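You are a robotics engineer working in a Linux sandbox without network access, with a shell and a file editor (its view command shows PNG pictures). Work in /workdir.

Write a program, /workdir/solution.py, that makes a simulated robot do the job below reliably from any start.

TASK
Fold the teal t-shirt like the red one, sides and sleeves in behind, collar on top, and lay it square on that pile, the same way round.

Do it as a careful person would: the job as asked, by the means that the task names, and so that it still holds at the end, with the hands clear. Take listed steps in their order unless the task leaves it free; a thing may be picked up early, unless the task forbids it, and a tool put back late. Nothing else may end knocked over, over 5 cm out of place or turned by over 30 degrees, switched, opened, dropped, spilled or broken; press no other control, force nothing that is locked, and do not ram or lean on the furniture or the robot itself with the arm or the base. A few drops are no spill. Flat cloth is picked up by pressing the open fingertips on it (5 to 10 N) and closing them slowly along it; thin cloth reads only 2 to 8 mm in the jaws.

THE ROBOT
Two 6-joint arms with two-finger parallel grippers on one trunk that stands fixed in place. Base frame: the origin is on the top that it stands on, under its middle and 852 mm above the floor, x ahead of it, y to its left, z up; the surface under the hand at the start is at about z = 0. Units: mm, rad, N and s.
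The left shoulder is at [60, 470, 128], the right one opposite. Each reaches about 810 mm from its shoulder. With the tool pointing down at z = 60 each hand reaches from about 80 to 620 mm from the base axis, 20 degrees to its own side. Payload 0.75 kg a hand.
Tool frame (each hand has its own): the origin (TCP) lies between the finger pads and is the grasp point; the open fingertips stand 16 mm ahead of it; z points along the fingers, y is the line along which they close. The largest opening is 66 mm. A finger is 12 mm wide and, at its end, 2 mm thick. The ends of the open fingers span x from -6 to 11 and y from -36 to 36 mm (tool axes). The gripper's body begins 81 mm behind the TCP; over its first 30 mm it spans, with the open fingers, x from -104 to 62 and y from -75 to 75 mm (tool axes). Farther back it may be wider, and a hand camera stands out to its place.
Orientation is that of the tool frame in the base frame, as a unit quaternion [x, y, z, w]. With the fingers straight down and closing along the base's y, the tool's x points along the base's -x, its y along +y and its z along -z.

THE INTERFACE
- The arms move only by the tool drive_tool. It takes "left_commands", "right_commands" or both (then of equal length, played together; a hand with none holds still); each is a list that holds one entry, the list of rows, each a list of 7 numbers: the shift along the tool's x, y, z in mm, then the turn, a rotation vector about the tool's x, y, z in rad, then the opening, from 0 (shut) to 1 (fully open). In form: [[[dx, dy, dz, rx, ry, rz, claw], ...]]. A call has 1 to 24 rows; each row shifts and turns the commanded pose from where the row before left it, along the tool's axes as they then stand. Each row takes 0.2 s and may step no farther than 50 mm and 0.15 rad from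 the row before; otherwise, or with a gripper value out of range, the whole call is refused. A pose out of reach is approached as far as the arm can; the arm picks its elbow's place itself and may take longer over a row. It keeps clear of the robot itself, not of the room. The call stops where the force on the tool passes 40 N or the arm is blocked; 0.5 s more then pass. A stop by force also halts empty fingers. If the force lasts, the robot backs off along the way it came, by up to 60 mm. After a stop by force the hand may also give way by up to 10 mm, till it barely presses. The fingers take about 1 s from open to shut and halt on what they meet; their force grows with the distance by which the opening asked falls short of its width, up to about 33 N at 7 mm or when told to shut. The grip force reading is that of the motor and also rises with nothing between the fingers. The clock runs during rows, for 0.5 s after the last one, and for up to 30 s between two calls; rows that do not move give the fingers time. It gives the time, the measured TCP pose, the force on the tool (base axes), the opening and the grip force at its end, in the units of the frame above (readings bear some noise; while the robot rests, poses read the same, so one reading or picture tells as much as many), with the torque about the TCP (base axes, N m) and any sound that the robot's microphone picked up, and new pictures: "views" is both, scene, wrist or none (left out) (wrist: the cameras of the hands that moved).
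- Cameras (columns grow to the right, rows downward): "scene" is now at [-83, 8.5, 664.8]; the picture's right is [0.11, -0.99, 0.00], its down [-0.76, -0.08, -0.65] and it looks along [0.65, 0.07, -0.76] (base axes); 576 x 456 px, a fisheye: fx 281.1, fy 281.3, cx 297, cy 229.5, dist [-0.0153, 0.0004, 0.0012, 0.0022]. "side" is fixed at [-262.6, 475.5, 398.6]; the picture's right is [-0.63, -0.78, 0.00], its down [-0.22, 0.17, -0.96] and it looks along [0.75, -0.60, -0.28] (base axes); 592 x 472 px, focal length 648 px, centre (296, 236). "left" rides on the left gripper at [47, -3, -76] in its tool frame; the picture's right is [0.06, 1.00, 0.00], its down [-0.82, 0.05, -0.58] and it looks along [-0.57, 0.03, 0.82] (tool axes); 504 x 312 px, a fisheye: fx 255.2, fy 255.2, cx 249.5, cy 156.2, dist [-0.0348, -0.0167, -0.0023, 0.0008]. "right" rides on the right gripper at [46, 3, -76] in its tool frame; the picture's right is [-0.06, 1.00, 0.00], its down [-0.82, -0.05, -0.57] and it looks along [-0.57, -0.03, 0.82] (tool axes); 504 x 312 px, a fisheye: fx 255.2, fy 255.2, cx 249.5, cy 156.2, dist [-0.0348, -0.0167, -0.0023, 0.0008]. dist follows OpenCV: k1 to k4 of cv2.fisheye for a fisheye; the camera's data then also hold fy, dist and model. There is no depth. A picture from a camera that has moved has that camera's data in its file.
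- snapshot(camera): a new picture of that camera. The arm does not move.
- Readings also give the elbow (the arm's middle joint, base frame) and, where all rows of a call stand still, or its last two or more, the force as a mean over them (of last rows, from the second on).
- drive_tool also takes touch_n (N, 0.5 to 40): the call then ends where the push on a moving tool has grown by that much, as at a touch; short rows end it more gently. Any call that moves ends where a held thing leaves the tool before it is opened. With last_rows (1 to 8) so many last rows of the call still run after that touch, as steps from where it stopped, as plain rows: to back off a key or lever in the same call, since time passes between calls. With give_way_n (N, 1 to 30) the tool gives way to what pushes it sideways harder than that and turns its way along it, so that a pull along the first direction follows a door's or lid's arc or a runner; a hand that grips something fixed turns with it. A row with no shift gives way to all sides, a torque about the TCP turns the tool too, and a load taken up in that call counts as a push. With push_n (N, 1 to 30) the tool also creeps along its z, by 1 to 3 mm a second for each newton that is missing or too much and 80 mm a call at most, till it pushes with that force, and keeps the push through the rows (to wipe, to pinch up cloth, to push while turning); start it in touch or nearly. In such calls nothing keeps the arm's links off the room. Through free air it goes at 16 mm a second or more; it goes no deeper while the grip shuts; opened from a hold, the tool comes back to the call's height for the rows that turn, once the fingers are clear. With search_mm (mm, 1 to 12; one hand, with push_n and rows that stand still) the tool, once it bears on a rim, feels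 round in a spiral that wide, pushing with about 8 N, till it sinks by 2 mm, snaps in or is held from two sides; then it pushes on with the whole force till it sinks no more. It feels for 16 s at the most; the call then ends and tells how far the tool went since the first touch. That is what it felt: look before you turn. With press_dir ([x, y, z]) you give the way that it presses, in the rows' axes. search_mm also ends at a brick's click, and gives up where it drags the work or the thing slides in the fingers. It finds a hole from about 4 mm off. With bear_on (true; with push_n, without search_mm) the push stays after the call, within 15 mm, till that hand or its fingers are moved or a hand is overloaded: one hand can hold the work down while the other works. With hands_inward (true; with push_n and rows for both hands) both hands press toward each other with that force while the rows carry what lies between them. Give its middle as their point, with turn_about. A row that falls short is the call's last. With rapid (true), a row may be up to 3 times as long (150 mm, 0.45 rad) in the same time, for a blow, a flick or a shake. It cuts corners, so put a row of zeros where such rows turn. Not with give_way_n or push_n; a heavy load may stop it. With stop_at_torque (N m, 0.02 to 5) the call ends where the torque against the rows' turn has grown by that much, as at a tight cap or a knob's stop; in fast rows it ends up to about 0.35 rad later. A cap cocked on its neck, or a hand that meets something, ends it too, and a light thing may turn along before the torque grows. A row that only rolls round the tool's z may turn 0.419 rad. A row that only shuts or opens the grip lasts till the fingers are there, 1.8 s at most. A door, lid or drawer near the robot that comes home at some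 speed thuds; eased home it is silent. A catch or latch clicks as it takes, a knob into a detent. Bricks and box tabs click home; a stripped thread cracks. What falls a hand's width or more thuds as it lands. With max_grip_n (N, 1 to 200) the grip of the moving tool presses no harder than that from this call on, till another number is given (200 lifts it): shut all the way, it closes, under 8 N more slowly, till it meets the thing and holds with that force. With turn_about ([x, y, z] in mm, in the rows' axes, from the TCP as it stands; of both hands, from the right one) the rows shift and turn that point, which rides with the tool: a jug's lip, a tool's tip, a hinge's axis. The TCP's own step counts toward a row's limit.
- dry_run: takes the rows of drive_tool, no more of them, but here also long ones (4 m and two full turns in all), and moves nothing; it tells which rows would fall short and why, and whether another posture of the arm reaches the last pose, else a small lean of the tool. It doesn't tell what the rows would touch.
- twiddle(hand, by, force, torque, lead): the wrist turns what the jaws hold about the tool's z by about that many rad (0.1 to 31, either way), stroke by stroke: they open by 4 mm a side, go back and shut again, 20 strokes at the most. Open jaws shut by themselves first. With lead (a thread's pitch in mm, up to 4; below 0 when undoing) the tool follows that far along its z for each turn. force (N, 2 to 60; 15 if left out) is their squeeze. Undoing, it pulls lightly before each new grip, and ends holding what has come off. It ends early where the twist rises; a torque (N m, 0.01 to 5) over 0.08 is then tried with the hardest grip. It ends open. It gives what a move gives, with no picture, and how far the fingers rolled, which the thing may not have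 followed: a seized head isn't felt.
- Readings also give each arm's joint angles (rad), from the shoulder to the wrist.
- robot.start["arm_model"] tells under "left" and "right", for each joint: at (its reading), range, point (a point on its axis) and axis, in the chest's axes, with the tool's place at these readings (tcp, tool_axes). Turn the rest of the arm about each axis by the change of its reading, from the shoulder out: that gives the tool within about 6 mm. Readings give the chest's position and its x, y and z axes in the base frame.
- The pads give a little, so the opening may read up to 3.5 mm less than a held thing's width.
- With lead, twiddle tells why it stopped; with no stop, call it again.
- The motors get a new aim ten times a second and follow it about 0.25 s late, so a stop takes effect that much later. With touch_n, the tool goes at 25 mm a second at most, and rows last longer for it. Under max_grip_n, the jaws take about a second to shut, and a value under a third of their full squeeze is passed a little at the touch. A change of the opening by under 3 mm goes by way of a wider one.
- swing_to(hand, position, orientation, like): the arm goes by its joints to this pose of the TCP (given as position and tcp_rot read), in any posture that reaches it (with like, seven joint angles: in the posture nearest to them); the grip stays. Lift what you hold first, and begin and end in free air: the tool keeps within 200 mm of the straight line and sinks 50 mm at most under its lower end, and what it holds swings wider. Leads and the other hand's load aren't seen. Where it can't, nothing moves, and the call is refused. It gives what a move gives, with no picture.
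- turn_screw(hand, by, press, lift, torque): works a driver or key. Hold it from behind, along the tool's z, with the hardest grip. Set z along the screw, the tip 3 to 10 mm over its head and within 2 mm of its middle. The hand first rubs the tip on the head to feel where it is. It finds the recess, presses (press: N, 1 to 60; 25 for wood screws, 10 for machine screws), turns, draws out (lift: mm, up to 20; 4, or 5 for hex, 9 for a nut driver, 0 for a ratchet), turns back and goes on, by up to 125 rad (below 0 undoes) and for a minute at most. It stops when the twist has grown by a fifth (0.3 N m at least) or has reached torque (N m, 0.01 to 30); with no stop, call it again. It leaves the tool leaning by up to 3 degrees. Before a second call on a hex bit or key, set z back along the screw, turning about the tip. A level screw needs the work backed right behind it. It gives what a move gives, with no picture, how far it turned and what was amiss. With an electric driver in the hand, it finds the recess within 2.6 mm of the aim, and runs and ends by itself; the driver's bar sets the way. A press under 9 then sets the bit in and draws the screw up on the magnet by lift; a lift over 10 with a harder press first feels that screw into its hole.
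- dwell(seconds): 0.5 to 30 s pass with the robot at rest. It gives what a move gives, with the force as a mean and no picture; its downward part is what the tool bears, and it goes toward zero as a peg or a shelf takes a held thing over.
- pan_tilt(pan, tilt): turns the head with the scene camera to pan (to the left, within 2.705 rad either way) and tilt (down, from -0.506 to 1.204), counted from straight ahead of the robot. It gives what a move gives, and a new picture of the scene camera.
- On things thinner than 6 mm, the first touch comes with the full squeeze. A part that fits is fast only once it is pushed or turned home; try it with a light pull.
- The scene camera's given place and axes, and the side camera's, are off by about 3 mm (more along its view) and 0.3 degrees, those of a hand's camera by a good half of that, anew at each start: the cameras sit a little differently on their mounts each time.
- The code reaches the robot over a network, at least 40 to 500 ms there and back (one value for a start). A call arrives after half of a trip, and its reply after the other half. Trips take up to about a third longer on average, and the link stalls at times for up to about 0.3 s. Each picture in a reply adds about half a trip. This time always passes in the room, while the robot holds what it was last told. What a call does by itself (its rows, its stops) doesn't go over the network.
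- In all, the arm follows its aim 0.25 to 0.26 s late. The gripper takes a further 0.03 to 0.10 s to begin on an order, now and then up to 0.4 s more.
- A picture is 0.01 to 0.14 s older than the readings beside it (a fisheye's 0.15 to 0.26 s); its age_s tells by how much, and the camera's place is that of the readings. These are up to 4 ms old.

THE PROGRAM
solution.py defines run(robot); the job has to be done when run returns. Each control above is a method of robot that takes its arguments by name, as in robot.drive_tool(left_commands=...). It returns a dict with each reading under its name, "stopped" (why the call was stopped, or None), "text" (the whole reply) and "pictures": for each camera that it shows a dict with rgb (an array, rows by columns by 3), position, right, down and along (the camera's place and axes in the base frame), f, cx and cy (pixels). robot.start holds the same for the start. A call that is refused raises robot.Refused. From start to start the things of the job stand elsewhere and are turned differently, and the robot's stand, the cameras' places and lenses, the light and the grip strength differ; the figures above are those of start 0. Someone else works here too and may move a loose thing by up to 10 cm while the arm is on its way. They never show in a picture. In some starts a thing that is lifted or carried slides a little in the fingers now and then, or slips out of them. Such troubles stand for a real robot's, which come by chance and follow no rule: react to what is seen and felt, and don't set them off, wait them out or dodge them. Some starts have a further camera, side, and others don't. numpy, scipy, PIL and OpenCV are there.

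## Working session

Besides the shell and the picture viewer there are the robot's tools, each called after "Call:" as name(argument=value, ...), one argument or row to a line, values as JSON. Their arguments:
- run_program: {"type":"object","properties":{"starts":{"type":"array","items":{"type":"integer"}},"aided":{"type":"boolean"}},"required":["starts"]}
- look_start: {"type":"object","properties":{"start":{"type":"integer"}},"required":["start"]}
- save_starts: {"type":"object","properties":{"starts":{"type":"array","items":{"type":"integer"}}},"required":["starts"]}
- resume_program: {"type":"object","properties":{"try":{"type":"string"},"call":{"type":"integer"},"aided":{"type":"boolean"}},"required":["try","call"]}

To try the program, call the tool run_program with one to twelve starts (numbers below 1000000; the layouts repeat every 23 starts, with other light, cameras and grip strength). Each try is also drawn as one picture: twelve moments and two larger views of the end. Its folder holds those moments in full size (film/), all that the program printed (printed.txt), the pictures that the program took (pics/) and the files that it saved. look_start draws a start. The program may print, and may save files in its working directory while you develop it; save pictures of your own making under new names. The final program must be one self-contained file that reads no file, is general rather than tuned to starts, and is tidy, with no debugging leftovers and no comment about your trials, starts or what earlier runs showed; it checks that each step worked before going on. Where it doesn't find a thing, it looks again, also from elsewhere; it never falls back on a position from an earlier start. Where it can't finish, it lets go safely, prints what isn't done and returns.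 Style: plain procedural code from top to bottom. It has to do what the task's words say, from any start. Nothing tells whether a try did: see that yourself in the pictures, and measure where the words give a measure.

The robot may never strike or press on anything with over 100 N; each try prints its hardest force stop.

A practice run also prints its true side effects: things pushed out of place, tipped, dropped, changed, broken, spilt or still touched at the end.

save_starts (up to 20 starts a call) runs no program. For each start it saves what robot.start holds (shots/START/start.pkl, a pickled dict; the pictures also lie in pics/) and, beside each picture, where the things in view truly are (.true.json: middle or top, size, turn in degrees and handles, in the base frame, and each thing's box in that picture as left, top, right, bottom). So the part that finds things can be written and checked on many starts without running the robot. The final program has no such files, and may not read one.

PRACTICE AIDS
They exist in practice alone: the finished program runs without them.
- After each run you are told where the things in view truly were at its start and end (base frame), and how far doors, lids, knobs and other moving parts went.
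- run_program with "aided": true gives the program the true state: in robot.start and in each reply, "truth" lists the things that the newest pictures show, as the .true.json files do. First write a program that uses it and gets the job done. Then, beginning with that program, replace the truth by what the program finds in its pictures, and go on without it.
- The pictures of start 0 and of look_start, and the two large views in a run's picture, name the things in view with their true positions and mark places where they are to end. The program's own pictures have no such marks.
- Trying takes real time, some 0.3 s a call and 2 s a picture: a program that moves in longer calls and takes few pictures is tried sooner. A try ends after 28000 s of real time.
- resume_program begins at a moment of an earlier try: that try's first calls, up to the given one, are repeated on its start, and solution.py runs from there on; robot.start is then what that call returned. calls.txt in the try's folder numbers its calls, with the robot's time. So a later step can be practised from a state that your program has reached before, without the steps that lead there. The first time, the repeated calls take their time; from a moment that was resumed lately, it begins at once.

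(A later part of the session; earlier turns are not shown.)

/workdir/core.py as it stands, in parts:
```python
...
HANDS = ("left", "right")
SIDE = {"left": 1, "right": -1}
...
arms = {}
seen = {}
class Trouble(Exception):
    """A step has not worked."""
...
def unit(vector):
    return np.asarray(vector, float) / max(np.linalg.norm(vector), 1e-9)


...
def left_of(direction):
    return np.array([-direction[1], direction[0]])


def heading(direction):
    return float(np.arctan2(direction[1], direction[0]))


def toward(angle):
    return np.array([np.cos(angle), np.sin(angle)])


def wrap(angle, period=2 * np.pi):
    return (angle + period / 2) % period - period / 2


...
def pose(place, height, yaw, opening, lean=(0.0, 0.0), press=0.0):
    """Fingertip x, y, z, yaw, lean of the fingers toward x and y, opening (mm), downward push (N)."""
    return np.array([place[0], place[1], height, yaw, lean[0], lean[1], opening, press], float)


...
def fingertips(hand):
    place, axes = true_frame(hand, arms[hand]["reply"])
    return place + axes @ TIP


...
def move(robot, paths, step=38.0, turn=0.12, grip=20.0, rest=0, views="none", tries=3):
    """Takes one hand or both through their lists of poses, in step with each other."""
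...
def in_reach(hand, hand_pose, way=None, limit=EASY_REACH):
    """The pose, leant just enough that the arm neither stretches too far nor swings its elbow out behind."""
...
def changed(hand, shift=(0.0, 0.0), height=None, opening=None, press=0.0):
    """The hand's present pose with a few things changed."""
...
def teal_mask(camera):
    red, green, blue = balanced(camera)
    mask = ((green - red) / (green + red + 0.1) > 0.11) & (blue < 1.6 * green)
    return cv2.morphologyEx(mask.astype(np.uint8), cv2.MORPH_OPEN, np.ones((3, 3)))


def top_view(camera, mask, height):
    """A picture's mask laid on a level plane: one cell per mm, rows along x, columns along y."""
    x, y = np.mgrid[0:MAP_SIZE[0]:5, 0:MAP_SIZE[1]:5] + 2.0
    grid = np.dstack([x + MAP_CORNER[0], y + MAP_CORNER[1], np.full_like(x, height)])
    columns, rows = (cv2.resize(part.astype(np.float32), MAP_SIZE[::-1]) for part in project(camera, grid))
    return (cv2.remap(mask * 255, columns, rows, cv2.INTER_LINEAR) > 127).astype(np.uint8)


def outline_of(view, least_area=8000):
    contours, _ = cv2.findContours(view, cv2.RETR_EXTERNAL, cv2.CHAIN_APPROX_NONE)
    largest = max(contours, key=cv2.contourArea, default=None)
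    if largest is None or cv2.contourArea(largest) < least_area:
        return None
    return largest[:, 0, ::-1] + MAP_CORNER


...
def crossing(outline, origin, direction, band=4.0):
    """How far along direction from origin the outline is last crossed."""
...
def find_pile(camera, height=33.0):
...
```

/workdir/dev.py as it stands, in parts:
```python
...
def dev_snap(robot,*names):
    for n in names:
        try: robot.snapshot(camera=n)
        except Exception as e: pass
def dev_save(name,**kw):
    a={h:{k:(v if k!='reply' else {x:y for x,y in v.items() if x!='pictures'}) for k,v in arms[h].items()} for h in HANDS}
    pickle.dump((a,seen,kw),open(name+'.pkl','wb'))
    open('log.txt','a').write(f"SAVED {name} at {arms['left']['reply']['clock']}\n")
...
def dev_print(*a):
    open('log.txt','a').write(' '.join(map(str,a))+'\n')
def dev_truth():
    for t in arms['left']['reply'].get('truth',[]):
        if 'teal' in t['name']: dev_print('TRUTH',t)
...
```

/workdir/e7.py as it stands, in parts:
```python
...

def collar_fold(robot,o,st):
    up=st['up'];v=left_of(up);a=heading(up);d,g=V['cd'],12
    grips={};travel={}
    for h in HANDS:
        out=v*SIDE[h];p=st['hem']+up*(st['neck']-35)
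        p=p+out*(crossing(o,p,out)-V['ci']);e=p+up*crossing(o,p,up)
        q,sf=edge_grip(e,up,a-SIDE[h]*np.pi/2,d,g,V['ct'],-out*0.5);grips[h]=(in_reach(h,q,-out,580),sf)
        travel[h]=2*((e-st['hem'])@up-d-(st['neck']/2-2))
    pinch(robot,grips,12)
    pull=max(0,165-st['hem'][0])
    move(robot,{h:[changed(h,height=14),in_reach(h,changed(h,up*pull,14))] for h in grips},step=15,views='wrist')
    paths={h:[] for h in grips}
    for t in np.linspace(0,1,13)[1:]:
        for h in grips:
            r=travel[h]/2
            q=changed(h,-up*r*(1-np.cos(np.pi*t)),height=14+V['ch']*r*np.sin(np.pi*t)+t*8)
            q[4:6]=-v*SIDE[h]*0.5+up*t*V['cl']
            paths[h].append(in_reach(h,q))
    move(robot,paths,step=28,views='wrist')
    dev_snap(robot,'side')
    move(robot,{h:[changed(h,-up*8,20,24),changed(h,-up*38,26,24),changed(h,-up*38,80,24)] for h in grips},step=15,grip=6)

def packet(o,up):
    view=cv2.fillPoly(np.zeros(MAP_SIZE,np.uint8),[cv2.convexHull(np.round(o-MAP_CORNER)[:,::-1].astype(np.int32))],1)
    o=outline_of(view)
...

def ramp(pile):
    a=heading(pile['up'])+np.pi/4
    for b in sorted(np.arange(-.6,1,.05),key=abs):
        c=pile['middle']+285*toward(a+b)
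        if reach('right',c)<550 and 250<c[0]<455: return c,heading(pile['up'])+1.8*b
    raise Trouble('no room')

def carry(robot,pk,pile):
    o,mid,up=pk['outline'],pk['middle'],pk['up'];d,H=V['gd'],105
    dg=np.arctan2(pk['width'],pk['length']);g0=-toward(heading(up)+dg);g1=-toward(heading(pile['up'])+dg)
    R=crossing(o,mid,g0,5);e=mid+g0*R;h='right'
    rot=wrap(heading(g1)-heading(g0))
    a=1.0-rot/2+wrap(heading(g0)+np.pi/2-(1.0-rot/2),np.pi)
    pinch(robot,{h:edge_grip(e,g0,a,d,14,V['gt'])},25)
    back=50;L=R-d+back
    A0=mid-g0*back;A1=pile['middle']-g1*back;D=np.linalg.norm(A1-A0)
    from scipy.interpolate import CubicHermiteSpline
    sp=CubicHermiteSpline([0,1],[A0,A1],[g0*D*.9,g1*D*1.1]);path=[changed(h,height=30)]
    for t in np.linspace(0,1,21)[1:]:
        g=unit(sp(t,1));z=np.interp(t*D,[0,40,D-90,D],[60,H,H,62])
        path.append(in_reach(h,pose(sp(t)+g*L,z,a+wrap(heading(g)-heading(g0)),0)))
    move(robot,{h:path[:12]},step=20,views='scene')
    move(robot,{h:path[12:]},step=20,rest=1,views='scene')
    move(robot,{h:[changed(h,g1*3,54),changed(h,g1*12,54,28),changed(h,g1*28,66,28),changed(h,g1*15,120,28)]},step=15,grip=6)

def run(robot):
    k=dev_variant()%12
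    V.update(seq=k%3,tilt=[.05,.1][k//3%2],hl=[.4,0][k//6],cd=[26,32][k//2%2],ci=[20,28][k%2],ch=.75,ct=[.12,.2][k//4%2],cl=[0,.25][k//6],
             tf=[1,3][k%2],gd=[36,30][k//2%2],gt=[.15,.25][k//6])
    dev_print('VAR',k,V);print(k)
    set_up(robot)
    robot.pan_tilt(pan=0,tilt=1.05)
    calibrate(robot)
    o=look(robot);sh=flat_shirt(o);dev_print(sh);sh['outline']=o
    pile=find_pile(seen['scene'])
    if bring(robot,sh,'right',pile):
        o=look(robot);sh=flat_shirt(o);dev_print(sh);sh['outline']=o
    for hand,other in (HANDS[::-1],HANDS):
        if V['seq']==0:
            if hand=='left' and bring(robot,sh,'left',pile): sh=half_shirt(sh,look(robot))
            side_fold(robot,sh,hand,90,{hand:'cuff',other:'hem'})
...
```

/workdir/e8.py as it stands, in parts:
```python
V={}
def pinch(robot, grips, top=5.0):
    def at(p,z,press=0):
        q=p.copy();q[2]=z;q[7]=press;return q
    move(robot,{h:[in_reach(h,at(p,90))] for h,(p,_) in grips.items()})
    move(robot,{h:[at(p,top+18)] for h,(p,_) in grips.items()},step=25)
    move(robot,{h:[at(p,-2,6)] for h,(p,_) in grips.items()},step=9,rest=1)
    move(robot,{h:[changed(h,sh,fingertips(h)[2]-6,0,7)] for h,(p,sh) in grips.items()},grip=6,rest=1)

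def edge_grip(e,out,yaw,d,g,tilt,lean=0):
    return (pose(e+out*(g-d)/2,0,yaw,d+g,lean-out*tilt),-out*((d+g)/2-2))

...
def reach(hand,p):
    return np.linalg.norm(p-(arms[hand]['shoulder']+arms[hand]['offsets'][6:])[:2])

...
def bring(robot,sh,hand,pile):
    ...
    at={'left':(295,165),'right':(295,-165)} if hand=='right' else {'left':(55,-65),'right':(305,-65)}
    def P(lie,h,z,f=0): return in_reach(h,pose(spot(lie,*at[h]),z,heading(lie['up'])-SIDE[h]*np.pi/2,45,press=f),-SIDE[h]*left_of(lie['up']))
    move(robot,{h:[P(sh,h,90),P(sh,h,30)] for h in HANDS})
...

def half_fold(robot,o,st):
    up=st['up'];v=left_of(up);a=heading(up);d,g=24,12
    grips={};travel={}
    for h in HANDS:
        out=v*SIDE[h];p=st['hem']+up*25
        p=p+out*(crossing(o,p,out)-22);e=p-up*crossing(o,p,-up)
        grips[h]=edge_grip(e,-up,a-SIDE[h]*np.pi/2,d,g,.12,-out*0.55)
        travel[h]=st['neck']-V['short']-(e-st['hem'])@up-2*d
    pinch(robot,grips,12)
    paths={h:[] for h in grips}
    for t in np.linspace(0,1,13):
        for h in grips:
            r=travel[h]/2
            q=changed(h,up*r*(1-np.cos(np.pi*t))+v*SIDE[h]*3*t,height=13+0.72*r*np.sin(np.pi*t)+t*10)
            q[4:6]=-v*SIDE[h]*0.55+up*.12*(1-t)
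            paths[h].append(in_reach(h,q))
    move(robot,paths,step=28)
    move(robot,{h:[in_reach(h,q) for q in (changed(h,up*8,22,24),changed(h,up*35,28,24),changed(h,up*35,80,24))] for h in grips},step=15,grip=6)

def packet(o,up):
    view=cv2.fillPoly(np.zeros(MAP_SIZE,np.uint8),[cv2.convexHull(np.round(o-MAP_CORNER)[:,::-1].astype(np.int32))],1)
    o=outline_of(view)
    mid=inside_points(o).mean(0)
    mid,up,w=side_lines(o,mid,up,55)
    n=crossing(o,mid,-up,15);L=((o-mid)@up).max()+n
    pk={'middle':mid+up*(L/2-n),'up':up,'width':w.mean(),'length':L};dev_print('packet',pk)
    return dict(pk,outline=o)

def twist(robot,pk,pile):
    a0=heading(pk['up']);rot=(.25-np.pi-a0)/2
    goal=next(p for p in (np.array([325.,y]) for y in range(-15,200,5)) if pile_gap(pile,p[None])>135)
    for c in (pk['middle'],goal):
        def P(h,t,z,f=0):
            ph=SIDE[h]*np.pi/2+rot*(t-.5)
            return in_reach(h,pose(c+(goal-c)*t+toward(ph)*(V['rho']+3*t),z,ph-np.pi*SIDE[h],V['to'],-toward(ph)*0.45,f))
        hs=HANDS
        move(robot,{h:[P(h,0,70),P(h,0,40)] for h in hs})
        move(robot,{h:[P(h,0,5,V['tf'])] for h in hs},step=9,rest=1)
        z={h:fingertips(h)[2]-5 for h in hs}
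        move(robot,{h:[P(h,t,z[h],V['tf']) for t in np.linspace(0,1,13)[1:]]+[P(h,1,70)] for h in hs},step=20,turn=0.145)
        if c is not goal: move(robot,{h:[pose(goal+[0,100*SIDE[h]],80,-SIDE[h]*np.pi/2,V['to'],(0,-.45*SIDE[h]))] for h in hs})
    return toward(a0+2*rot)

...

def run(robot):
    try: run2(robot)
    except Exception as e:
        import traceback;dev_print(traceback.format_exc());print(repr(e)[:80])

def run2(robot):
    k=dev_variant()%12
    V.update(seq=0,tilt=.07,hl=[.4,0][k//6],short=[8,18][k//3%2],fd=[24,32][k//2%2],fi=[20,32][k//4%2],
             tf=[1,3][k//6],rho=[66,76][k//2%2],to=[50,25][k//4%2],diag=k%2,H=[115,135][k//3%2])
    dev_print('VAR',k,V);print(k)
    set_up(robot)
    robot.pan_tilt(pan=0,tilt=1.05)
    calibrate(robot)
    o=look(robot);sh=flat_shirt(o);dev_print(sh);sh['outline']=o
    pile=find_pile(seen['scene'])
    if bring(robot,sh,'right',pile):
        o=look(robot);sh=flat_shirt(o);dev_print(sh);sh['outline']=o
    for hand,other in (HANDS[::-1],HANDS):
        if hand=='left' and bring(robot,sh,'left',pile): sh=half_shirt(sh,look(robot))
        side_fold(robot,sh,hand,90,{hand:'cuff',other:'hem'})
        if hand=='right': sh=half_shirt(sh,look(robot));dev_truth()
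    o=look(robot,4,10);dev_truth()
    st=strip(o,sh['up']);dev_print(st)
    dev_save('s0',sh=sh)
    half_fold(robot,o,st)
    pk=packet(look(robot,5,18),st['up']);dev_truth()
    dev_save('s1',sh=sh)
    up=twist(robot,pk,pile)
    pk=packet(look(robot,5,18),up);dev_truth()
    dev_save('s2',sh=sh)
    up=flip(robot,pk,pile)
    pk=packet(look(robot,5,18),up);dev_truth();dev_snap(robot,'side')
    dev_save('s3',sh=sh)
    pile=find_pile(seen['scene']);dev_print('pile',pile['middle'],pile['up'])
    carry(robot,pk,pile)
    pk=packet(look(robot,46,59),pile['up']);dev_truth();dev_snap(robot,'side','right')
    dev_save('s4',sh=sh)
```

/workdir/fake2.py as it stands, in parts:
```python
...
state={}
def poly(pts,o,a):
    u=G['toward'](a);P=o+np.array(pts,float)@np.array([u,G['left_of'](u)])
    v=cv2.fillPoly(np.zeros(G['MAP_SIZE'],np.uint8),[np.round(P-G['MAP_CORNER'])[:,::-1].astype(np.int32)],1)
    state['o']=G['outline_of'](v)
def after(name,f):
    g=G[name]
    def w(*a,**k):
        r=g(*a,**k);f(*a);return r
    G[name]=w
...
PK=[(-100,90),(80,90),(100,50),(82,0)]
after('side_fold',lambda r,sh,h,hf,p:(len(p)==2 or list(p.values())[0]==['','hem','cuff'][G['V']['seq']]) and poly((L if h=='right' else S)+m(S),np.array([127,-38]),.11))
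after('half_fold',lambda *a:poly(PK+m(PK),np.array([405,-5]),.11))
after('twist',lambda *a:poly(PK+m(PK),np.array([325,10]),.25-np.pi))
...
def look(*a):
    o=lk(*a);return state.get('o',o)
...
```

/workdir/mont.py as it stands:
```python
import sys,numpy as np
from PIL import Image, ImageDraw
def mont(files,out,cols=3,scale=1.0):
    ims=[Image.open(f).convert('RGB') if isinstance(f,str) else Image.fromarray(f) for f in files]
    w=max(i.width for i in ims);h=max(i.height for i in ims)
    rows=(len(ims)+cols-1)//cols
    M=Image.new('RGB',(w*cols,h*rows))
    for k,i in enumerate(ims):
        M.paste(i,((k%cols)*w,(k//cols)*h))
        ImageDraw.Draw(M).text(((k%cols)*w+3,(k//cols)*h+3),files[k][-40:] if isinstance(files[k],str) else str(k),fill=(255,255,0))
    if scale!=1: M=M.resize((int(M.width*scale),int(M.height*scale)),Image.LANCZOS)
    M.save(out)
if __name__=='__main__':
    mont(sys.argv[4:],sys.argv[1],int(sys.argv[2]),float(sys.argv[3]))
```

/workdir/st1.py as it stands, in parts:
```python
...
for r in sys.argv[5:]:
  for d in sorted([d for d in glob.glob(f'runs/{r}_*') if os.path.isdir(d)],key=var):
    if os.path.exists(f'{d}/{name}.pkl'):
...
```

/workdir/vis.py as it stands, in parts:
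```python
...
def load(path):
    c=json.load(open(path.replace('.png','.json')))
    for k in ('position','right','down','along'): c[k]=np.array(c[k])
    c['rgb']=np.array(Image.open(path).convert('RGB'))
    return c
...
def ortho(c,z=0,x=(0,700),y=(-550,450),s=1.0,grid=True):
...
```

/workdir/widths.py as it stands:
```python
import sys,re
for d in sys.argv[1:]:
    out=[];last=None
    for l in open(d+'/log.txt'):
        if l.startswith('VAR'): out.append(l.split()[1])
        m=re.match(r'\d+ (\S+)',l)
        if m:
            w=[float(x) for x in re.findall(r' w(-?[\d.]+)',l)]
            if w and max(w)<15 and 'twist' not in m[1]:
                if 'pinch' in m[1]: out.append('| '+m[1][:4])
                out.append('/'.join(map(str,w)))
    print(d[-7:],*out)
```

```bash
cd /workdir && python3 - <<'E'
s=open('e8.py').read()
a=s.index('def half_fold');b=s.index('def packet')
s=s[:a]+'''def collar_fold(robot,o,st):
    up=st['up'];v=left_of(up);a=heading(up);d=V['cd'];sg=st['neck']-V['cs']
    grips={}
    for h in HANDS:
        out=v*SIDE[h];p=st['hem']+up*sg;e=p+out*crossing(o,p-up*8,out)
        q,sf=edge_grip(e,out,a,d,12,.22);grips[h]=(in_reach(h,q,up,580),sf)
    pinch(robot,grips,12)
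    pull=max(0,150-st['hem'][0]);r=sg-(st['neck']/2+1)
    start={h:fingertips(h)[:2]+up*pull for h in HANDS}
    lean0={h:arms[h]['pose'][4:6]@up for h in HANDS}
    paths={h:[] for h in HANDS}
    for t in np.linspace(0,1,17):
        for h in HANDS:
            out=v*SIDE[h];lam=np.interp(t,[0,.25,.75,1],[.22,V['cm'],V['cm'],V['ce']])
            q=pose(start[h]-up*r*(1-np.cos(np.pi*t))+out*V['co']*min(1,4*t),14+.75*r*np.sin(np.pi*t)+t*10,a-SIDE[h]*np.pi*min(1,t/.85),0,-out*lam+up*lean0[h]*max(0,1-3*t))
            paths[h].append(in_reach(h,q))
    move(robot,{h:[changed(h,height=14)]+paths[h][:9] for h in HANDS},step=28,views='scene')
    dev_snap(robot,'side')
    move(robot,{h:paths[h][9:] for h in HANDS},step=28,views='both')
    dev_snap(robot,'side')
    lf=12*np.sin(V['ce'])
    move(robot,{h:[changed(h,v*SIDE[h]*8,20+lf,24),changed(h,v*SIDE[h]*35,24+lf,24),changed(h,v*SIDE[h]*38,80,24)] for h in grips},step=15,grip=6)

'''+s[b:]
a=s.index('def twist');b=s.index('def run(robot)')
s=s[:a]+'''def ramp(pile):
    a=heading(pile['up'])+.73
    for b in sorted(np.arange(-.6,1.2,.05),key=abs):
        c=pile['middle']+290*toward(a+b)
        if max(reach(h,c) for h in HANDS)<665 and 250<c[0]<460: return c,heading(pile['up'])+1.6*b
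    raise Trouble('no room')

def twist(robot,c,goal,rot):
    def P(h,t,z,f=0):
        ph=SIDE[h]*np.pi/2+rot*(t-.5)
        return in_reach(h,pose(c+(goal-c)*t+toward(ph)*(68+3*t),z,ph-np.pi*SIDE[h],40,-toward(ph)*0.45,f),limit=580)
    move(robot,{h:[in_reach(h,pose(c+[0,100*SIDE[h]],80,-SIDE[h]*np.pi/2,40,(0,-.45*SIDE[h]))),P(h,0,70),P(h,0,40)] for h in HANDS})
    move(robot,{h:[P(h,0,5,2)] for h in HANDS},step=9,rest=1)
    z={h:fingertips(h)[2]-5 for h in HANDS}
    move(robot,{h:[P(h,t,z[h],2) for t in np.linspace(0,1,13)[1:]]+[P(h,1,70)] for h in HANDS},step=20,turn=0.145)

def carry(robot,pk,pile):
    o,mid,up=pk['outline'],pk['middle'],pk['up'];H=V['H'];h='right'
    rot=wrap(heading(pile['up'])-heading(up))
    rel=wrap(heading(pile['middle']-80*pile['up']-72*left_of(pile['up'])-arms[h]['shoulder'][:2])-heading(pile['up']))
    out=-toward(heading(up)+np.arctan2(pk['width'],pk['length']));d=V['gd'];a=heading(out)+(1 if rel<.73 else -1)*np.pi/2
    a=1+wrap(a-1)
    e=mid+out*crossing(o,mid,out,5)
    pinch(robot,{h:edge_grip(e,out,a,d,14,.2)},25)
    G=e-out*d-mid;g0=unit(G);g1=toward(heading(g0)+rot);out=g1
    back=40;L=np.linalg.norm(G)+back
    A0=mid-g0*back;A1=pile['middle']-g1*(back-10);D=np.linalg.norm(A1-A0)
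    from scipy.interpolate import CubicHermiteSpline
    sp=CubicHermiteSpline([0,1],[A0,A1],[g0*D*.8,g1*D*1.2]);path=[changed(h,height=30)]
    for t in np.linspace(0,1,21)[1:]:
        g=unit(sp(t,1));z=np.interp(t*D,[0,35,D-100,D],[70,H,H,V['He']])
        path.append(in_reach(h,pose(sp(t)+g*(L-max(0,z-62)*.25),z,a+wrap(heading(g)-heading(g0)),0)))
    dev_print('PATH',np.array(path)[:,:4].round(2).tolist())
    for n,part in enumerate((path[:15],path[15:18],path[18:])):
        seen['scene']=move(robot,{h:part},step=22,rest=1,views='scene')['pictures']['scene'];dev_truth()
        dev_save(f'c{n}',pk=pk,pile=pile,tip=fingertips(h))
    sw=0.3
    move(robot,{h:[changed(h,out*3,54),changed(h,out*12*sw,54,28),changed(h,out*28*sw,66,28),changed(h,out*15*sw,120,28)]},step=15,grip=6)

'''+s[b:]
a=s.index('    V.update');b=s.index("    dev_print('VAR'")
s=s[:a]+'''    V.update(seq=0,tilt=.07,hl=0,cd=[18,24][k%2],cs=[28,42][k//2%2],cm=.7,ce=[.3,.6,.8][k//4],co=6,H=125,He=[62,80][k%2],gd=[34,28][k//2%2])
'''+s[b:]
a=s.index("    dev_save('s0'");b=s.index("    pile=find_pile(seen['scene']);dev_print")
s=s[:a]+'''    dev_save('s1',sh=sh)
    collar_fold(robot,o,st)
    pk=packet(look(robot,5,18),-st['up']);dev_truth();dev_snap(robot,'side')
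    dev_save('s2',sh=sh)
    goal,ang=ramp(find_pile(seen['scene']));dev_print('ramp',goal,toward(ang))
    rot=(ang-heading(pk['up'])%(2*np.pi))/2*1.05
    via=np.array([330,max(pk['middle'][1],goal[1],20)])
    twist(robot,pk['middle'],via,rot);twist(robot,via,goal,rot)
    pk=packet(look(robot,5,18),toward(ang));dev_truth()
    dev_save('s3',sh=sh)
'''+s[b:]
s=s.replace("dev_save('s4',sh=sh)","dev_save('s4',pk=pk,pile=pile)")
s=s.replace("45,press=f),-SIDE[h]*left_of(lie['up']))","45,press=f),limit=585)")
open('e9.py','w').write(s)
f=open('fake2.py').read()
a=f.index("after('half_fold'");b=f.index("lk=G")
f=f[:a]+'''after('collar_fold',lambda *a:(poly(PK+m(PK),np.array([245,-20]),.11+np.pi),state.update(a=.11+np.pi)))
after('twist',lambda r,c,g,rot:(state.update(a=state['a']+rot/1.05),poly(PK+m(PK),g,state['a'])))
'''+f[b:]
open('fake2.py','w').write(f)
E
cat core.py dev.py e9.py > solution.py; for n in 0 2 3 4 16 20 21; do python3 fake2.py $n 2>&1 | tail -3; done; rm -rf var; mkdir var
```

```text
0
time 170.90000000000003
1
time 164.29999999999998
2
time 154.00000000000006
3
time 162.1
4
LIMIT right [ 183.83 -125.98   37.21] [ 1.04  0.03  0.    2.38  1.01  0.41 -3.1 ]
time 161.9
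5
LIMIT right [ 182.91 -119.95   37.21] [ 1.05  0.05  0.    2.36  1.    0.4  -3.07]
time 163.89999999999998
6
LIMIT right [ 197.62 -124.5    37.21] [ 1.    0.06  0.    2.35  1.    0.44 -3.12]
time 170.70000000000005
```

```bash
cd /workdir && sed -i 's/cm=.7,ce=\[.3,.6,.8\]\[k\/\/4\]/cm=.65,ce=[.25,.4,.5][k\/\/4]/; s/\[0,.25,.75,1\],\[.22/[0,.25,.6,.9],[.22/; s/a-SIDE\[h\]\*np.pi\*min(1,t\/.85)/a-SIDE[h]*3.05*min(1,t\/.85)/' e9.py && cat core.py dev.py e9.py > solution.py; for n in 0 2 3 4 16 20 21 1 5 6 7 8; do python3 fake2.py $n 2>&1 | tail -3 | tr '\n' ' '; done; rm -rf var; mkdir var
```

```text
0 time 170.50000000000006 1 time 163.89999999999998 2 time 153.60000000000005 3 time 161.7 4 time 161.50000000000003 5 time 163.5 6 time 170.30000000000004 7 time 159.20000000000002 8 time 150.40000000000003 9 time 151.0 10 time 162.10000000000002 11 time 159.6 
```

Call:
run_program(
  starts=[0,1,2,3,4,8,10,16,17,19,20,21],
  aided=true,
)

```text
start 0: the program ran to its end; ended at 166 s after 58 calls; force stops 0; side effects: none; picture: runs/011_start0/film.png
truly, at the start (base frame, mm): teal t-shirt middle [343.0, 68.0, 2.0], its own corners (two of the hem, then the upper outer ends) [[157.0, -106.0, 2.0], [122.0, 193.0, 3.0], [416.0, 308.0, 3.0], [470.0, -149.0, 3.0]], the middle of its top edge [522.0, 89.0, 2.0], 100% lying open; folded red t-shirt middle [209.0, -267.0, 30.0], turned -91.0 degrees; folded blue t-shirt middle [215.0, -274.0, 10.0], turned -93.0 degrees
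truly, at the end (base frame, mm): teal t-shirt middle [188.0, -257.0, 52.0], its own corners (two of the hem, then the upper outer ends) [[276.0, -220.0, 50.0], [281.0, -295.0, 50.0], [162.0, -298.0, 49.0], [146.0, -210.0, 54.0]], the middle of its top edge [287.0, -249.0, 48.0], 31% lying open; folded red t-shirt middle [208.0, -269.0, 30.0], turned -90.0 degrees; folded blue t-shirt middle [215.0, -274.0, 10.0], turned -93.0 degrees
7

start 1: the program ran to its end; ended at 172 s after 58 calls; force stops 0; side effects: none; picture: runs/011_start1/film.png
truly, at the start (base frame, mm): teal t-shirt middle [338.0, 113.0, 2.0], its own corners (two of the hem, then the upper outer ends) [[99.0, 26.0, 2.0], [185.0, 315.0, 3.0], [501.0, 305.0, 3.0], [370.0, -137.0, 3.0]], the middle of its top edge [511.0, 62.0, 2.0], 100% lying open; folded red t-shirt middle [156.0, -251.0, 30.0], turned -86.0 degrees; folded blue t-shirt middle [163.0, -256.0, 10.0], turned -88.0 degrees
truly, at the end (base frame, mm): teal t-shirt middle [137.0, -259.0, 51.0], its own corners (two of the hem, then the upper outer ends) [[224.0, -203.0, 46.0], [232.0, -295.0, 50.0], [105.0, -351.0, 50.0], [92.0, -213.0, 53.0]], the middle of its top edge [237.0, -243.0, 47.0], 33% lying open; folded red t-shirt middle [142.0, -278.0, 30.0], turned -87.0 degrees; folded blue t-shirt middle [162.0, -257.0, 10.0], turned -88.0 degrees
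2

start 2: the program ran to its end; ended at 167 s after 56 calls; force stops 0; side effects: none; picture: runs/011_start2/film.png
truly, at the start (base frame, mm): teal t-shirt middle [367.0, 126.0, 2.0], its own corners (two of the hem, then the upper outer ends) [[187.0, -54.0, 2.0], [141.0, 244.0, 3.0], [432.0, 369.0, 3.0], [502.0, -87.0, 3.0]], the middle of its top edge [545.0, 153.0, 2.0], 100% lying open; folded red t-shirt middle [270.0, -354.0, 30.0], turned -82.0 degrees; folded blue t-shirt middle [277.0, -356.0, 10.0], turned -85.0 degrees
truly, at the end (base frame, mm): teal t-shirt middle [256.0, -345.0, 52.0], its own corners (two of the hem, then the upper outer ends) [[339.0, -300.0, 50.0], [353.0, -381.0, 50.0], [239.0, -404.0, 50.0], [198.0, -294.0, 49.0]], the middle of its top edge [353.0, -330.0, 48.0], 31% lying open; folded red t-shirt middle [270.0, -354.0, 30.0], turned -82.0 degrees; folded blue t-shirt middle [277.0, -356.0, 10.0], turned -85.0 degrees
5

start 3: the program ran to its end; ended at 164 s after 56 calls; force stops 0; side effects: none; picture: runs/011_start3/film.png
truly, at the start (base frame, mm): teal t-shirt middle [319.0, 105.0, 2.0], its own corners (two of the hem, then the upper outer ends) [[100.0, -25.0, 2.0], [130.0, 275.0, 3.0], [442.0, 324.0, 3.0], [397.0, -135.0, 3.0]], the middle of its top edge [498.0, 87.0, 2.0], 100% lying open; folded red t-shirt middle [286.0, -288.0, 30.0], turned -113.0 degrees; folded blue t-shirt middle [285.0, -297.0, 10.0], turned -116.0 degrees
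truly, at the end (base frame, mm): teal t-shirt middle [278.0, -285.0, 52.0], its own corners (two of the hem, then the upper outer ends) [[377.0, -283.0, 49.0], [351.0, -363.0, 51.0], [238.0, -329.0, 50.0], [268.0, -220.0, 50.0]], the middle of its top edge [362.0, -324.0, 48.0], 31% lying open; folded red t-shirt middle [286.0, -288.0, 30.0], turned -113.0 degrees; folded blue t-shirt middle [285.0, -297.0, 10.0], turned -116.0 degrees
3

start 4: the program ran to its end; ended at 184 s after 61 calls; force stops 0; side effects: none; picture: runs/011_start4/film.png
truly, at the start (base frame, mm): teal t-shirt middle [270.0, 17.0, 2.0], its own corners (two of the hem, then the upper outer ends) [[61.0, -128.0, 2.0], [69.0, 173.0, 3.0], [377.0, 244.0, 3.0], [365.0, -216.0, 3.0]], the middle of its top edge [450.0, 12.0, 2.0], 100% lying open; folded red t-shirt middle [352.0, -395.0, 30.0], turned -54.0 degrees; folded blue t-shirt middle [359.0, -402.0, 10.0], turned -56.0 degrees
truly, at the end (base frame, mm): teal t-shirt middle [333.0, -397.0, 53.0], its own corners (two of the hem, then the upper outer ends) [[368.0, -311.0, 49.0], [425.0, -365.0, 51.0], [371.0, -450.0, 48.0], [265.0, -377.0, 50.0]], the middle of its top edge [407.0, -330.0, 45.0], 31% lying open; folded red t-shirt middle [353.0, -399.0, 30.0], turned -53.0 degrees; folded blue t-shirt middle [359.0, -403.0, 10.0], turned -56.0 degrees
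1

start 8: the program ran to its end; ended at 178 s after 58 calls; force stops 0; side effects: none; picture: runs/011_start8/film.png
truly, at the start (base frame, mm): teal t-shirt middle [398.0, 98.0, 2.0], its own corners (two of the hem, then the upper outer ends) [[197.0, -58.0, 2.0], [189.0, 243.0, 3.0], [493.0, 331.0, 3.0], [505.0, -129.0, 3.0]], the middle of its top edge [578.0, 103.0, 2.0], 100% lying open; folded red t-shirt middle [158.0, -220.0, 30.0], turned -83.0 degrees; folded blue t-shirt middle [165.0, -222.0, 10.0], turned -85.0 degrees
truly, at the end (base frame, mm): teal t-shirt middle [141.0, -245.0, 52.0], its own corners (two of the hem, then the upper outer ends) [[230.0, -218.0, 51.0], [221.0, -304.0, 50.0], [91.0, -337.0, 49.0], [110.0, -172.0, 50.0]], the middle of its top edge [241.0, -249.0, 48.0], 32% lying open; folded red t-shirt middle [151.0, -242.0, 30.0], turned -90.0 degrees; folded blue t-shirt middle [164.0, -227.0, 10.0], turned -86.0 degrees
0

start 10: the program ran to its end; ended at 213 s after 63 calls; force stops 0; side effects: none; picture: runs/011_start10/film.png
truly, at the start (base frame, mm): teal t-shirt middle [316.0, 115.0, 2.0], its own corners (two of the hem, then the upper outer ends) [[75.0, 36.0, 2.0], [169.0, 322.0, 3.0], [485.0, 301.0, 3.0], [340.0, -136.0, 3.0]], the middle of its top edge [487.0, 58.0, 2.0], 100% lying open; folded red t-shirt middle [151.0, -238.0, 30.0], turned -111.0 degrees; folded blue t-shirt middle [150.0, -247.0, 10.0], turned -114.0 degrees
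truly, at the end (base frame, mm): teal t-shirt middle [143.0, -257.0, 52.0], its own corners (two of the hem, then the upper outer ends) [[245.0, -266.0, 49.0], [190.0, -345.0, 50.0], [121.0, -309.0, 54.0], [128.0, -203.0, 45.0]], the middle of its top edge [230.0, -301.0, 48.0], 31% lying open; folded red t-shirt middle [138.0, -260.0, 30.0], turned -116.0 degrees; folded blue t-shirt middle [148.0, -252.0, 10.0], turned -115.0 degrees
8

start 16: the program ran to its end; ended at 172 s after 61 calls; force stops 0; side effects: none; picture: runs/011_start16/film.png
truly, at the start (base frame, mm): teal t-shirt middle [405.0, -3.0, 2.0], its own corners (two of the hem, then the upper outer ends) [[199.0, -152.0, 2.0], [201.0, 149.0, 3.0], [508.0, 227.0, 3.0], [504.0, -234.0, 3.0]], the middle of its top edge [585.0, -4.0, 2.0], 100% lying open; folded red t-shirt middle [372.0, -355.0, 30.0], turned -54.0 degrees; folded blue t-shirt middle [378.0, -361.0, 10.0], turned -57.0 degrees
truly, at the end (base frame, mm): teal t-shirt middle [357.0, -356.0, 53.0], its own corners (two of the hem, then the upper outer ends) [[414.0, -287.0, 50.0], [455.0, -313.0, 50.0], [399.0, -434.0, 50.0], [270.0, -341.0, 55.0]], the middle of its top edge [423.0, -292.0, 50.0], 34% lying open; folded red t-shirt middle [372.0, -360.0, 30.0], turned -53.0 degrees; folded blue t-shirt middle [378.0, -361.0, 10.0], turned -57.0 degrees
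6

start 17: the program ran to its end; ended at 184 s after 56 calls; force stops 0; side effects: none; picture: runs/011_start17/film.png
truly, at the start (base frame, mm): teal t-shirt middle [321.0, 111.0, 2.0], its own corners (two of the hem, then the upper outer ends) [[91.0, 2.0, 2.0], [148.0, 298.0, 3.0], [464.0, 318.0, 3.0], [376.0, -134.0, 3.0]], the middle of its top edge [498.0, 77.0, 2.0], 100% lying open; folded red t-shirt middle [359.0, -322.0, 30.0], turned -71.0 degrees; folded blue t-shirt middle [367.0, -322.0, 10.0], turned -73.0 degrees
truly, at the end (base frame, mm): teal t-shirt middle [342.0, -313.0, 48.0], its own corners (two of the hem, then the upper outer ends) [[403.0, -241.0, 46.0], [440.0, -317.0, 49.0], [349.0, -398.0, 50.0], [278.0, -271.0, 40.0]], the middle of its top edge [435.0, -273.0, 44.0], 32% lying open; folded red t-shirt middle [356.0, -341.0, 30.0], turned -65.0 degrees; folded blue t-shirt middle [366.0, -325.0, 10.0], turned -72.0 degrees
11

start 19: the program ran to its end; ended at 166 s after 56 calls; force stops 0; side effects: none; picture: runs/011_start19/film.png
truly, at the start (base frame, mm): teal t-shirt middle [346.0, 108.0, 2.0], its own corners (two of the hem, then the upper outer ends) [[125.0, -19.0, 2.0], [159.0, 281.0, 3.0], [472.0, 326.0, 3.0], [421.0, -132.0, 3.0]], the middle of its top edge [525.0, 89.0, 2.0], 100% lying open; folded red t-shirt middle [204.0, -285.0, 30.0], turned -112.0 degrees; folded blue t-shirt middle [203.0, -294.0, 10.0], turned -115.0 degrees
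truly, at the end (base frame, mm): teal t-shirt middle [194.0, -286.0, 53.0], its own corners (two of the hem, then the upper outer ends) [[289.0, -293.0, 50.0], [262.0, -351.0, 50.0], [156.0, -307.0, 45.0], [169.0, -221.0, 49.0]], the middle of its top edge [280.0, -328.0, 49.0], 31% lying open; folded red t-shirt middle [204.0, -285.0, 30.0], turned -112.0 degrees; folded blue t-shirt middle [203.0, -294.0, 10.0], turned -115.0 degrees
10

start 20: the program ran to its end; ended at 201 s after 61 calls; force stops 0; side effects: none; picture: runs/011_start20/film.png
truly, at the start (base frame, mm): teal t-shirt middle [282.0, 57.0, 2.0], its own corners (two of the hem, then the upper outer ends) [[95.0, -117.0, 2.0], [61.0, 183.0, 3.0], [356.0, 297.0, 3.0], [409.0, -161.0, 3.0]], the middle of its top edge [461.0, 77.0, 2.0], 100% lying open; folded red t-shirt middle [272.0, -400.0, 30.0], turned -101.0 degrees; folded blue t-shirt middle [275.0, -408.0, 10.0], turned -103.0 degrees
truly, at the end (base frame, mm): teal t-shirt middle [265.0, -396.0, 52.0], its own corners (two of the hem, then the upper outer ends) [[364.0, -374.0, 49.0], [344.0, -442.0, 49.0], [243.0, -451.0, 50.0], [249.0, -301.0, 36.0]], the middle of its top edge [360.0, -413.0, 49.0], 32% lying open; folded red t-shirt middle [272.0, -400.0, 30.0], turned -101.0 degrees; folded blue t-shirt middle [275.0, -408.0, 10.0], turned -103.0 degrees
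9

start 21: the program ran to its end; ended at 201 s after 64 calls; force stops 0; side effects: none; picture: runs/011_start21/film.png
truly, at the start (base frame, mm): teal t-shirt middle [281.0, 56.0, 2.0], its own corners (two of the hem, then the upper outer ends) [[76.0, -94.0, 2.0], [76.0, 207.0, 3.0], [382.0, 286.0, 3.0], [382.0, -174.0, 3.0]], the middle of its top edge [461.0, 56.0, 2.0], 100% lying open; folded red t-shirt middle [118.0, -238.0, 30.0], turned -99.0 degrees; folded blue t-shirt middle [122.0, -245.0, 10.0], turned -102.0 degrees
truly, at the end (base frame, mm): teal t-shirt middle [108.0, -256.0, 52.0], its own corners (two of the hem, then the upper outer ends) [[206.0, -249.0, 53.0], [177.0, -324.0, 49.0], [60.0, -315.0, 50.0], [92.0, -165.0, 49.0]], the middle of its top edge [202.0, -289.0, 49.0], 32% lying open; folded red t-shirt middle [106.0, -260.0, 30.0], turned -105.0 degrees; folded blue t-shirt middle [120.0, -249.0, 10.0], turned -103.0 degrees
4
```

```bash
cd /workdir && cat > stages.py <<'E'
import sys,glob,pickle,os
from vis import *
import core
from mont import mont
def crop(c,z,half,s,cen=None):
    o=core.outline_of(core.top_view(c,core.teal_mask(c),z),2000)
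    m=(o.min(0)+o.max(0))/2 if cen is None else cen
    im=ortho(c,z,x=(m[0]-half,m[0]+half),y=(m[1]-half,m[1]+half),s=s,grid=False)
    return np.clip(im*(210/np.percentile(im[...,1],90)),0,255).astype(np.uint8)[:int(2*half*s),:int(2*half*s)].copy()
def var(d):
    for l in open(d+'/log.txt'):
        if l.startswith('VAR'): return int(l.split()[1])
    return 0
def dirs(r): return sorted([d for d in glob.glob(f'runs/{r}_*') if os.path.isdir(d)],key=var)
S={'s0':(5,250),'s1':(7,220),'s2':(14,135),'s3':(14,145),'s4':(52,145),'s5':(52,145),'c0':(52,170),'c1':(52,170),'c2':(52,150)}
if __name__=='__main__':
    ims=[];names=sys.argv[2].split(',');D=dirs(sys.argv[1]);px=int(sys.argv[3]) if len(sys.argv)>3 else 250
    for g in range(0,len(D),6):
      for n in names:
        z,half=S[n]
        for d in (D[g:g+6]+['']*6)[:6]:
            if os.path.exists(f'{d}/{n}.pkl'): 
                im=crop(pickle.load(open(f'{d}/{n}.pkl','rb'))[1]['scene'],z,half,px/2/half)
                cv2.putText(im,f'v{var(d)} '+d[9:],(3,12),0,.45,(0,0,0))
            else: im=np.zeros((px,px,3),np.uint8)
            ims.append(im)
    mont(ims,'m1.png',6)
E
cat > show.sh <<'E'
#!/bin/bash
L=($(for d in runs/$1_start*; do echo "$(grep -m1 VAR $d/log.txt | cut -d' ' -f2) $d"; done | sort -n | cut -d' ' -f2))
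python3 stages.py $1 $2 $3
python3 widths.py ${L[@]}
grep -H -E "stopped|short by|leant|Trouble|Error" runs/$1_start*/log.txt | sed 's/|.*w[0-9.]* //' | cut -c1-200 | head -20
E
./show.sh 011 s2,s4
```

```text
_start8 0 | side 2.4/2.7 2.4/2.5 | side 3.1/3.6 2.9/3.6 | coll 5.2/5.4 3.0/2.9 2.9/2.5 | carr 6.0 5.2 5.1 5.0
_start4 1 | side 3.1/2.3 2.9/2.3 | side 3.3/4.3 2.2/4.3 | coll 3.3/4.4 3.2/3.9 3.2/3.9 | carr 6.5 6.3 6.3 6.3
_start1 2 | side 2.9/3.0 2.7/3.0 | side 2.1/2.7 2.1/2.7 | coll 4.8/5.1 2.2/3.0 2.1/3.0 | carr 6.7 6.6 6.4 6.4
_start3 3 | side 3.1/2.8 2.9/2.7 | side 3.1/2.4 2.9/2.4 | coll 4.3/5.0 3.6/4.2 3.6/4.2 | carr 6.2 5.0 5.0 4.9
start21 4 | side 2.3/2.6 2.3/2.3 | side 2.1/3.1 2.1/3.1 | coll 2.9/5.7 2.6/3.1 2.3/3.1 | carr 6.5 4.9 4.7 4.7
_start2 5 | side 2.5/3.2 2.2/3.5 | side 2.2/2.2 2.2/2.2 | coll 5.0/5.5 3.2/3.2 3.0/3.2 | carr 3.8 3.5 3.5 3.5
start16 6 | side 3.4/4.3 2.4/4.1 | side 2.2/2.2 2.2/2.2 | coll 5.0/4.8 1.8/3.6 1.8/3.6 | carr 7.1 6.3 6.3 6.3
_start0 7 | side 2.2/2.6 2.2/2.5 | side 3.4/2.2 2.1/2.2 | coll 5.7/5.4 3.1/2.9 3.0/3.0 | carr 6.0 3.3 3.3 3.3
start10 8 | side 2.5/2.5 2.5/2.5 | side 2.2/2.5 2.2/2.5 | coll 4.0/5.3 3.1/4.0 2.8/4.0 | carr 7.1 6.8 6.8 6.8
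start20 9 | side 3.5/3.5 3.0/3.2 | side 3.0/5.1 3.0/2.7 | coll 4.9/6.5 4.3/3.2 4.1/3.2 | carr 6.2 5.7 5.7 5.4
start19 10 | side 3.0/4.0 2.8/3.5 | side 3.2/3.5 2.2/3.0 | coll 3.8/5.2 3.2/2.8 3.2/2.8 | carr 5.2 4.2 4.2 4.2
start17 11 | side 3.0/3.4 3.0/3.0 | side 3.0/3.4 3.0/3.0 | coll 5.3/4.6 4.2/4.2 3.0/3.8 | carr 3.8 3.8 3.8 3.8
runs/011_start21/log.txt:195 run2/look the measured onethe right upper arm leant on something, up to 19 N
runs/011_start21/log.txt:200 look/move the right upper arm leant on something, up to 7 N
```

View /workdir/m1.png

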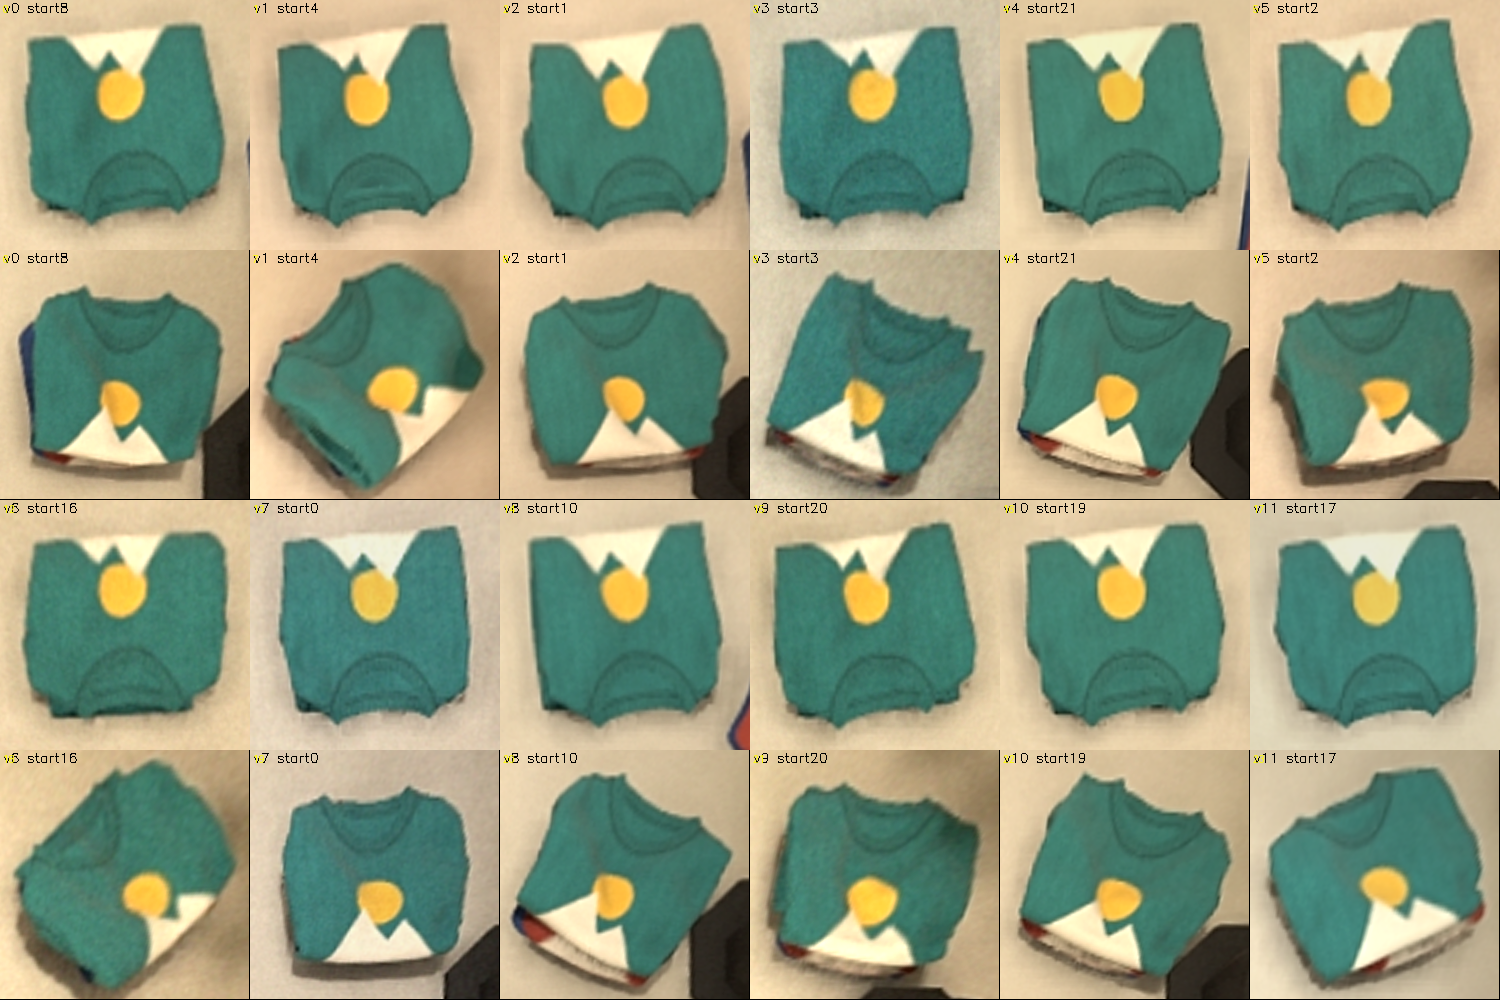

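```bash
cd /workdir && cat > an4.py <<'E'
import sys,pickle,numpy as np,os
from core import *
from stages import dirs,var
np.set_printoptions(precision=0,suppress=True,legacy='1.25')
for d in dirs(sys.argv[1]):
    out=[]
    for n in ('s1','s2','s3'):
        p=find_pile(pickle.load(open(f'{d}/{n}.pkl','rb'))[1]['scene']);out.append((p['middle'],round(np.degrees(heading(p['up'])))))
    pk=pickle.load(open(f'{d}/c0.pkl','rb'))[2]['pk']
    print(var(d),d[9:],*out,'pk',pk['middle'],round(np.degrees(heading(pk['up']))),round(pk['width']),round(pk['length']))
E
python3 an4.py 011; grep -h "'widths'" -A1 runs/011_start{8,4,1,3,0,19}/log.txt | tr -d '\n' | sed 's/--/\n/g' | sed 's/\.[0-9]*//g; s/array//g; s/  */ /g' ; echo; tail -12 runs/011_start21/log.txt | grep -v TRUTH | cut -c1-250; grep -h ramp runs/011_start{8,4,1,3,21,2}/log.txt
```

```text
0 start8 (array([ 155., -220.]), 8) (array([ 148., -242.]), 1) (array([ 148., -242.]), 1) pk [356. -46.] 0 208 184
1 start4 (array([ 349., -388.]), 38) (array([ 349., -388.]), 38) (array([ 349., -388.]), 38) pk [382. -98.] 37 197 194
2 start1 (array([ 161., -247.]), 5) (array([ 158., -259.]), 1) (array([ 158., -259.]), 1) pk [368. -60.] -3 213 184
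3 start3 (array([ 291., -287.]), -23) (array([ 290., -286.]), -23) (array([ 290., -287.]), -23) pk [451. -44.] 34 201 191
4 start21 (array([ 124., -234.]), -8) (array([ 119., -250.]), -15) (array([ 120., -250.]), -15) pk [ 368. -101.] -16 201 185
5 start2 (array([ 271., -347.]), 9) (array([ 271., -347.]), 10) (array([ 271., -347.]), 9) pk [404. -91.] 25 196 189
6 start16 (array([ 372., -351.]), 38) (array([ 372., -351.]), 38) (array([ 372., -350.]), 38) pk [419. -60.] 40 210 191
7 start0 (array([ 211., -266.]), 0) (array([ 211., -266.]), -1) (array([ 211., -266.]), 0) pk [428. -73.] -4 202 181
8 start10 (array([ 150., -237.]), -21) (array([ 149., -252.]), -24) (array([ 148., -252.]), -24) pk [390. -95.] -4 193 184
9 start20 (array([ 272., -399.]), -10) (array([ 272., -399.]), -10) (array([ 272., -399.]), -10) pk [ 368. -121.] 49 210 194
10 start19 (array([ 204., -282.]), -21) (array([ 204., -281.]), -21) (array([ 204., -282.]), -21) pk [414. -83.] 15 200 189
11 start17 (array([ 362., -315.]), 21) (array([ 362., -315.]), 21) (array([ 362., -315.]), 21) pk [453. -45.] 34 207 188
{'hem': ([125 , -19]), 'up': ([0, 0]), 'widths': ([172, 173, 175, 177, 179, 181, 179, 180, 180, 183, 184]), 'length': 385, 'neck': 375}
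{'hem': ([121, -40]), 'up': ([0, 0]), 'widths': ([173, 175, 176, 177, 179, 179, 177, 176, 177, 178, 177]), 'length': 384, 'neck': 373}
{'hem': ([121, -42]), 'up': ([0, 0]), 'widths': ([174, 176, 177, 179, 179, 180 , 181, 179, 180, 180, 181]), 'length': 387, 'neck': 372}
{'hem': ([121, -42]), 'up': ([0, 0]), 'widths': ([175, 178 , 178, 180, 179, 180, 178, 177, 180, 181, 181]), 'length': 389, 'neck': 376}
{'hem': ([125, -40]), 'up': ([0, 0]), 'widths': ([175, 176, 176 , 177 , 177 , 176, 176 , 174, 177, 177, 176]), 'length': 385, 'neck': 375}
{'hem': ([121, -42 ]), 'up': ([0, 0]), 'widths': ([174, 174 , 176, 177 , 178, 177, 177, 176, 177 , 179, 178]), 'length': 388, 'neck': 376}
SAVED c1 at 186.9
189 run2/carry | r [  34 -305   62] e[4 1 0] F[ 0 11  2] w4.7 
SAVED c2 at 189.1
193 run2/carry | r [  30 -308  120] e[ 3 -1 -3] F[ 0 -3 -7] w28.1 
195 run2/look | l [320 410 230] e[-1  1 -1] F[-3  2 -4] w39.5 | r [ 320 -410  230] e[-198   71  -78] F[ 3 -1  0] w35.9 stopped in row 7 (right hand): the arm was blocked; the commanded pose is now the measured onethe right upper arm leant on somethin
200 look/move | l [320 410 230] e[ 0  0 -1] F[0 1 0] w39.5 | r [ 320 -410  230] e[-5  2 -2] F[-10  -1  -6] w40.6 the right upper arm leant on something, up to 7 N
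resync left [0.1  0.05 0.61]
resync right [ 4.45 -1.78  1.55]
packet {'middle': array([ 124.59, -257.82]), 'up': array([ 0.94, -0.34]), 'width': 211.19463168416752, 'length': 192.49055408086934}
SAVED s4 at 199.7
ramp [359.4  -44.01] [1.   0.02]
ramp [ 384.96 -100.38] [0.73 0.68]
ramp [371.27 -62.04] [1.   0.02]
ramp [452.64 -46.36] [0.81 0.59]
ramp [ 370.62 -105.  ] [ 0.98 -0.18]
ramp [403.35 -88.85] [0.88 0.47]
```

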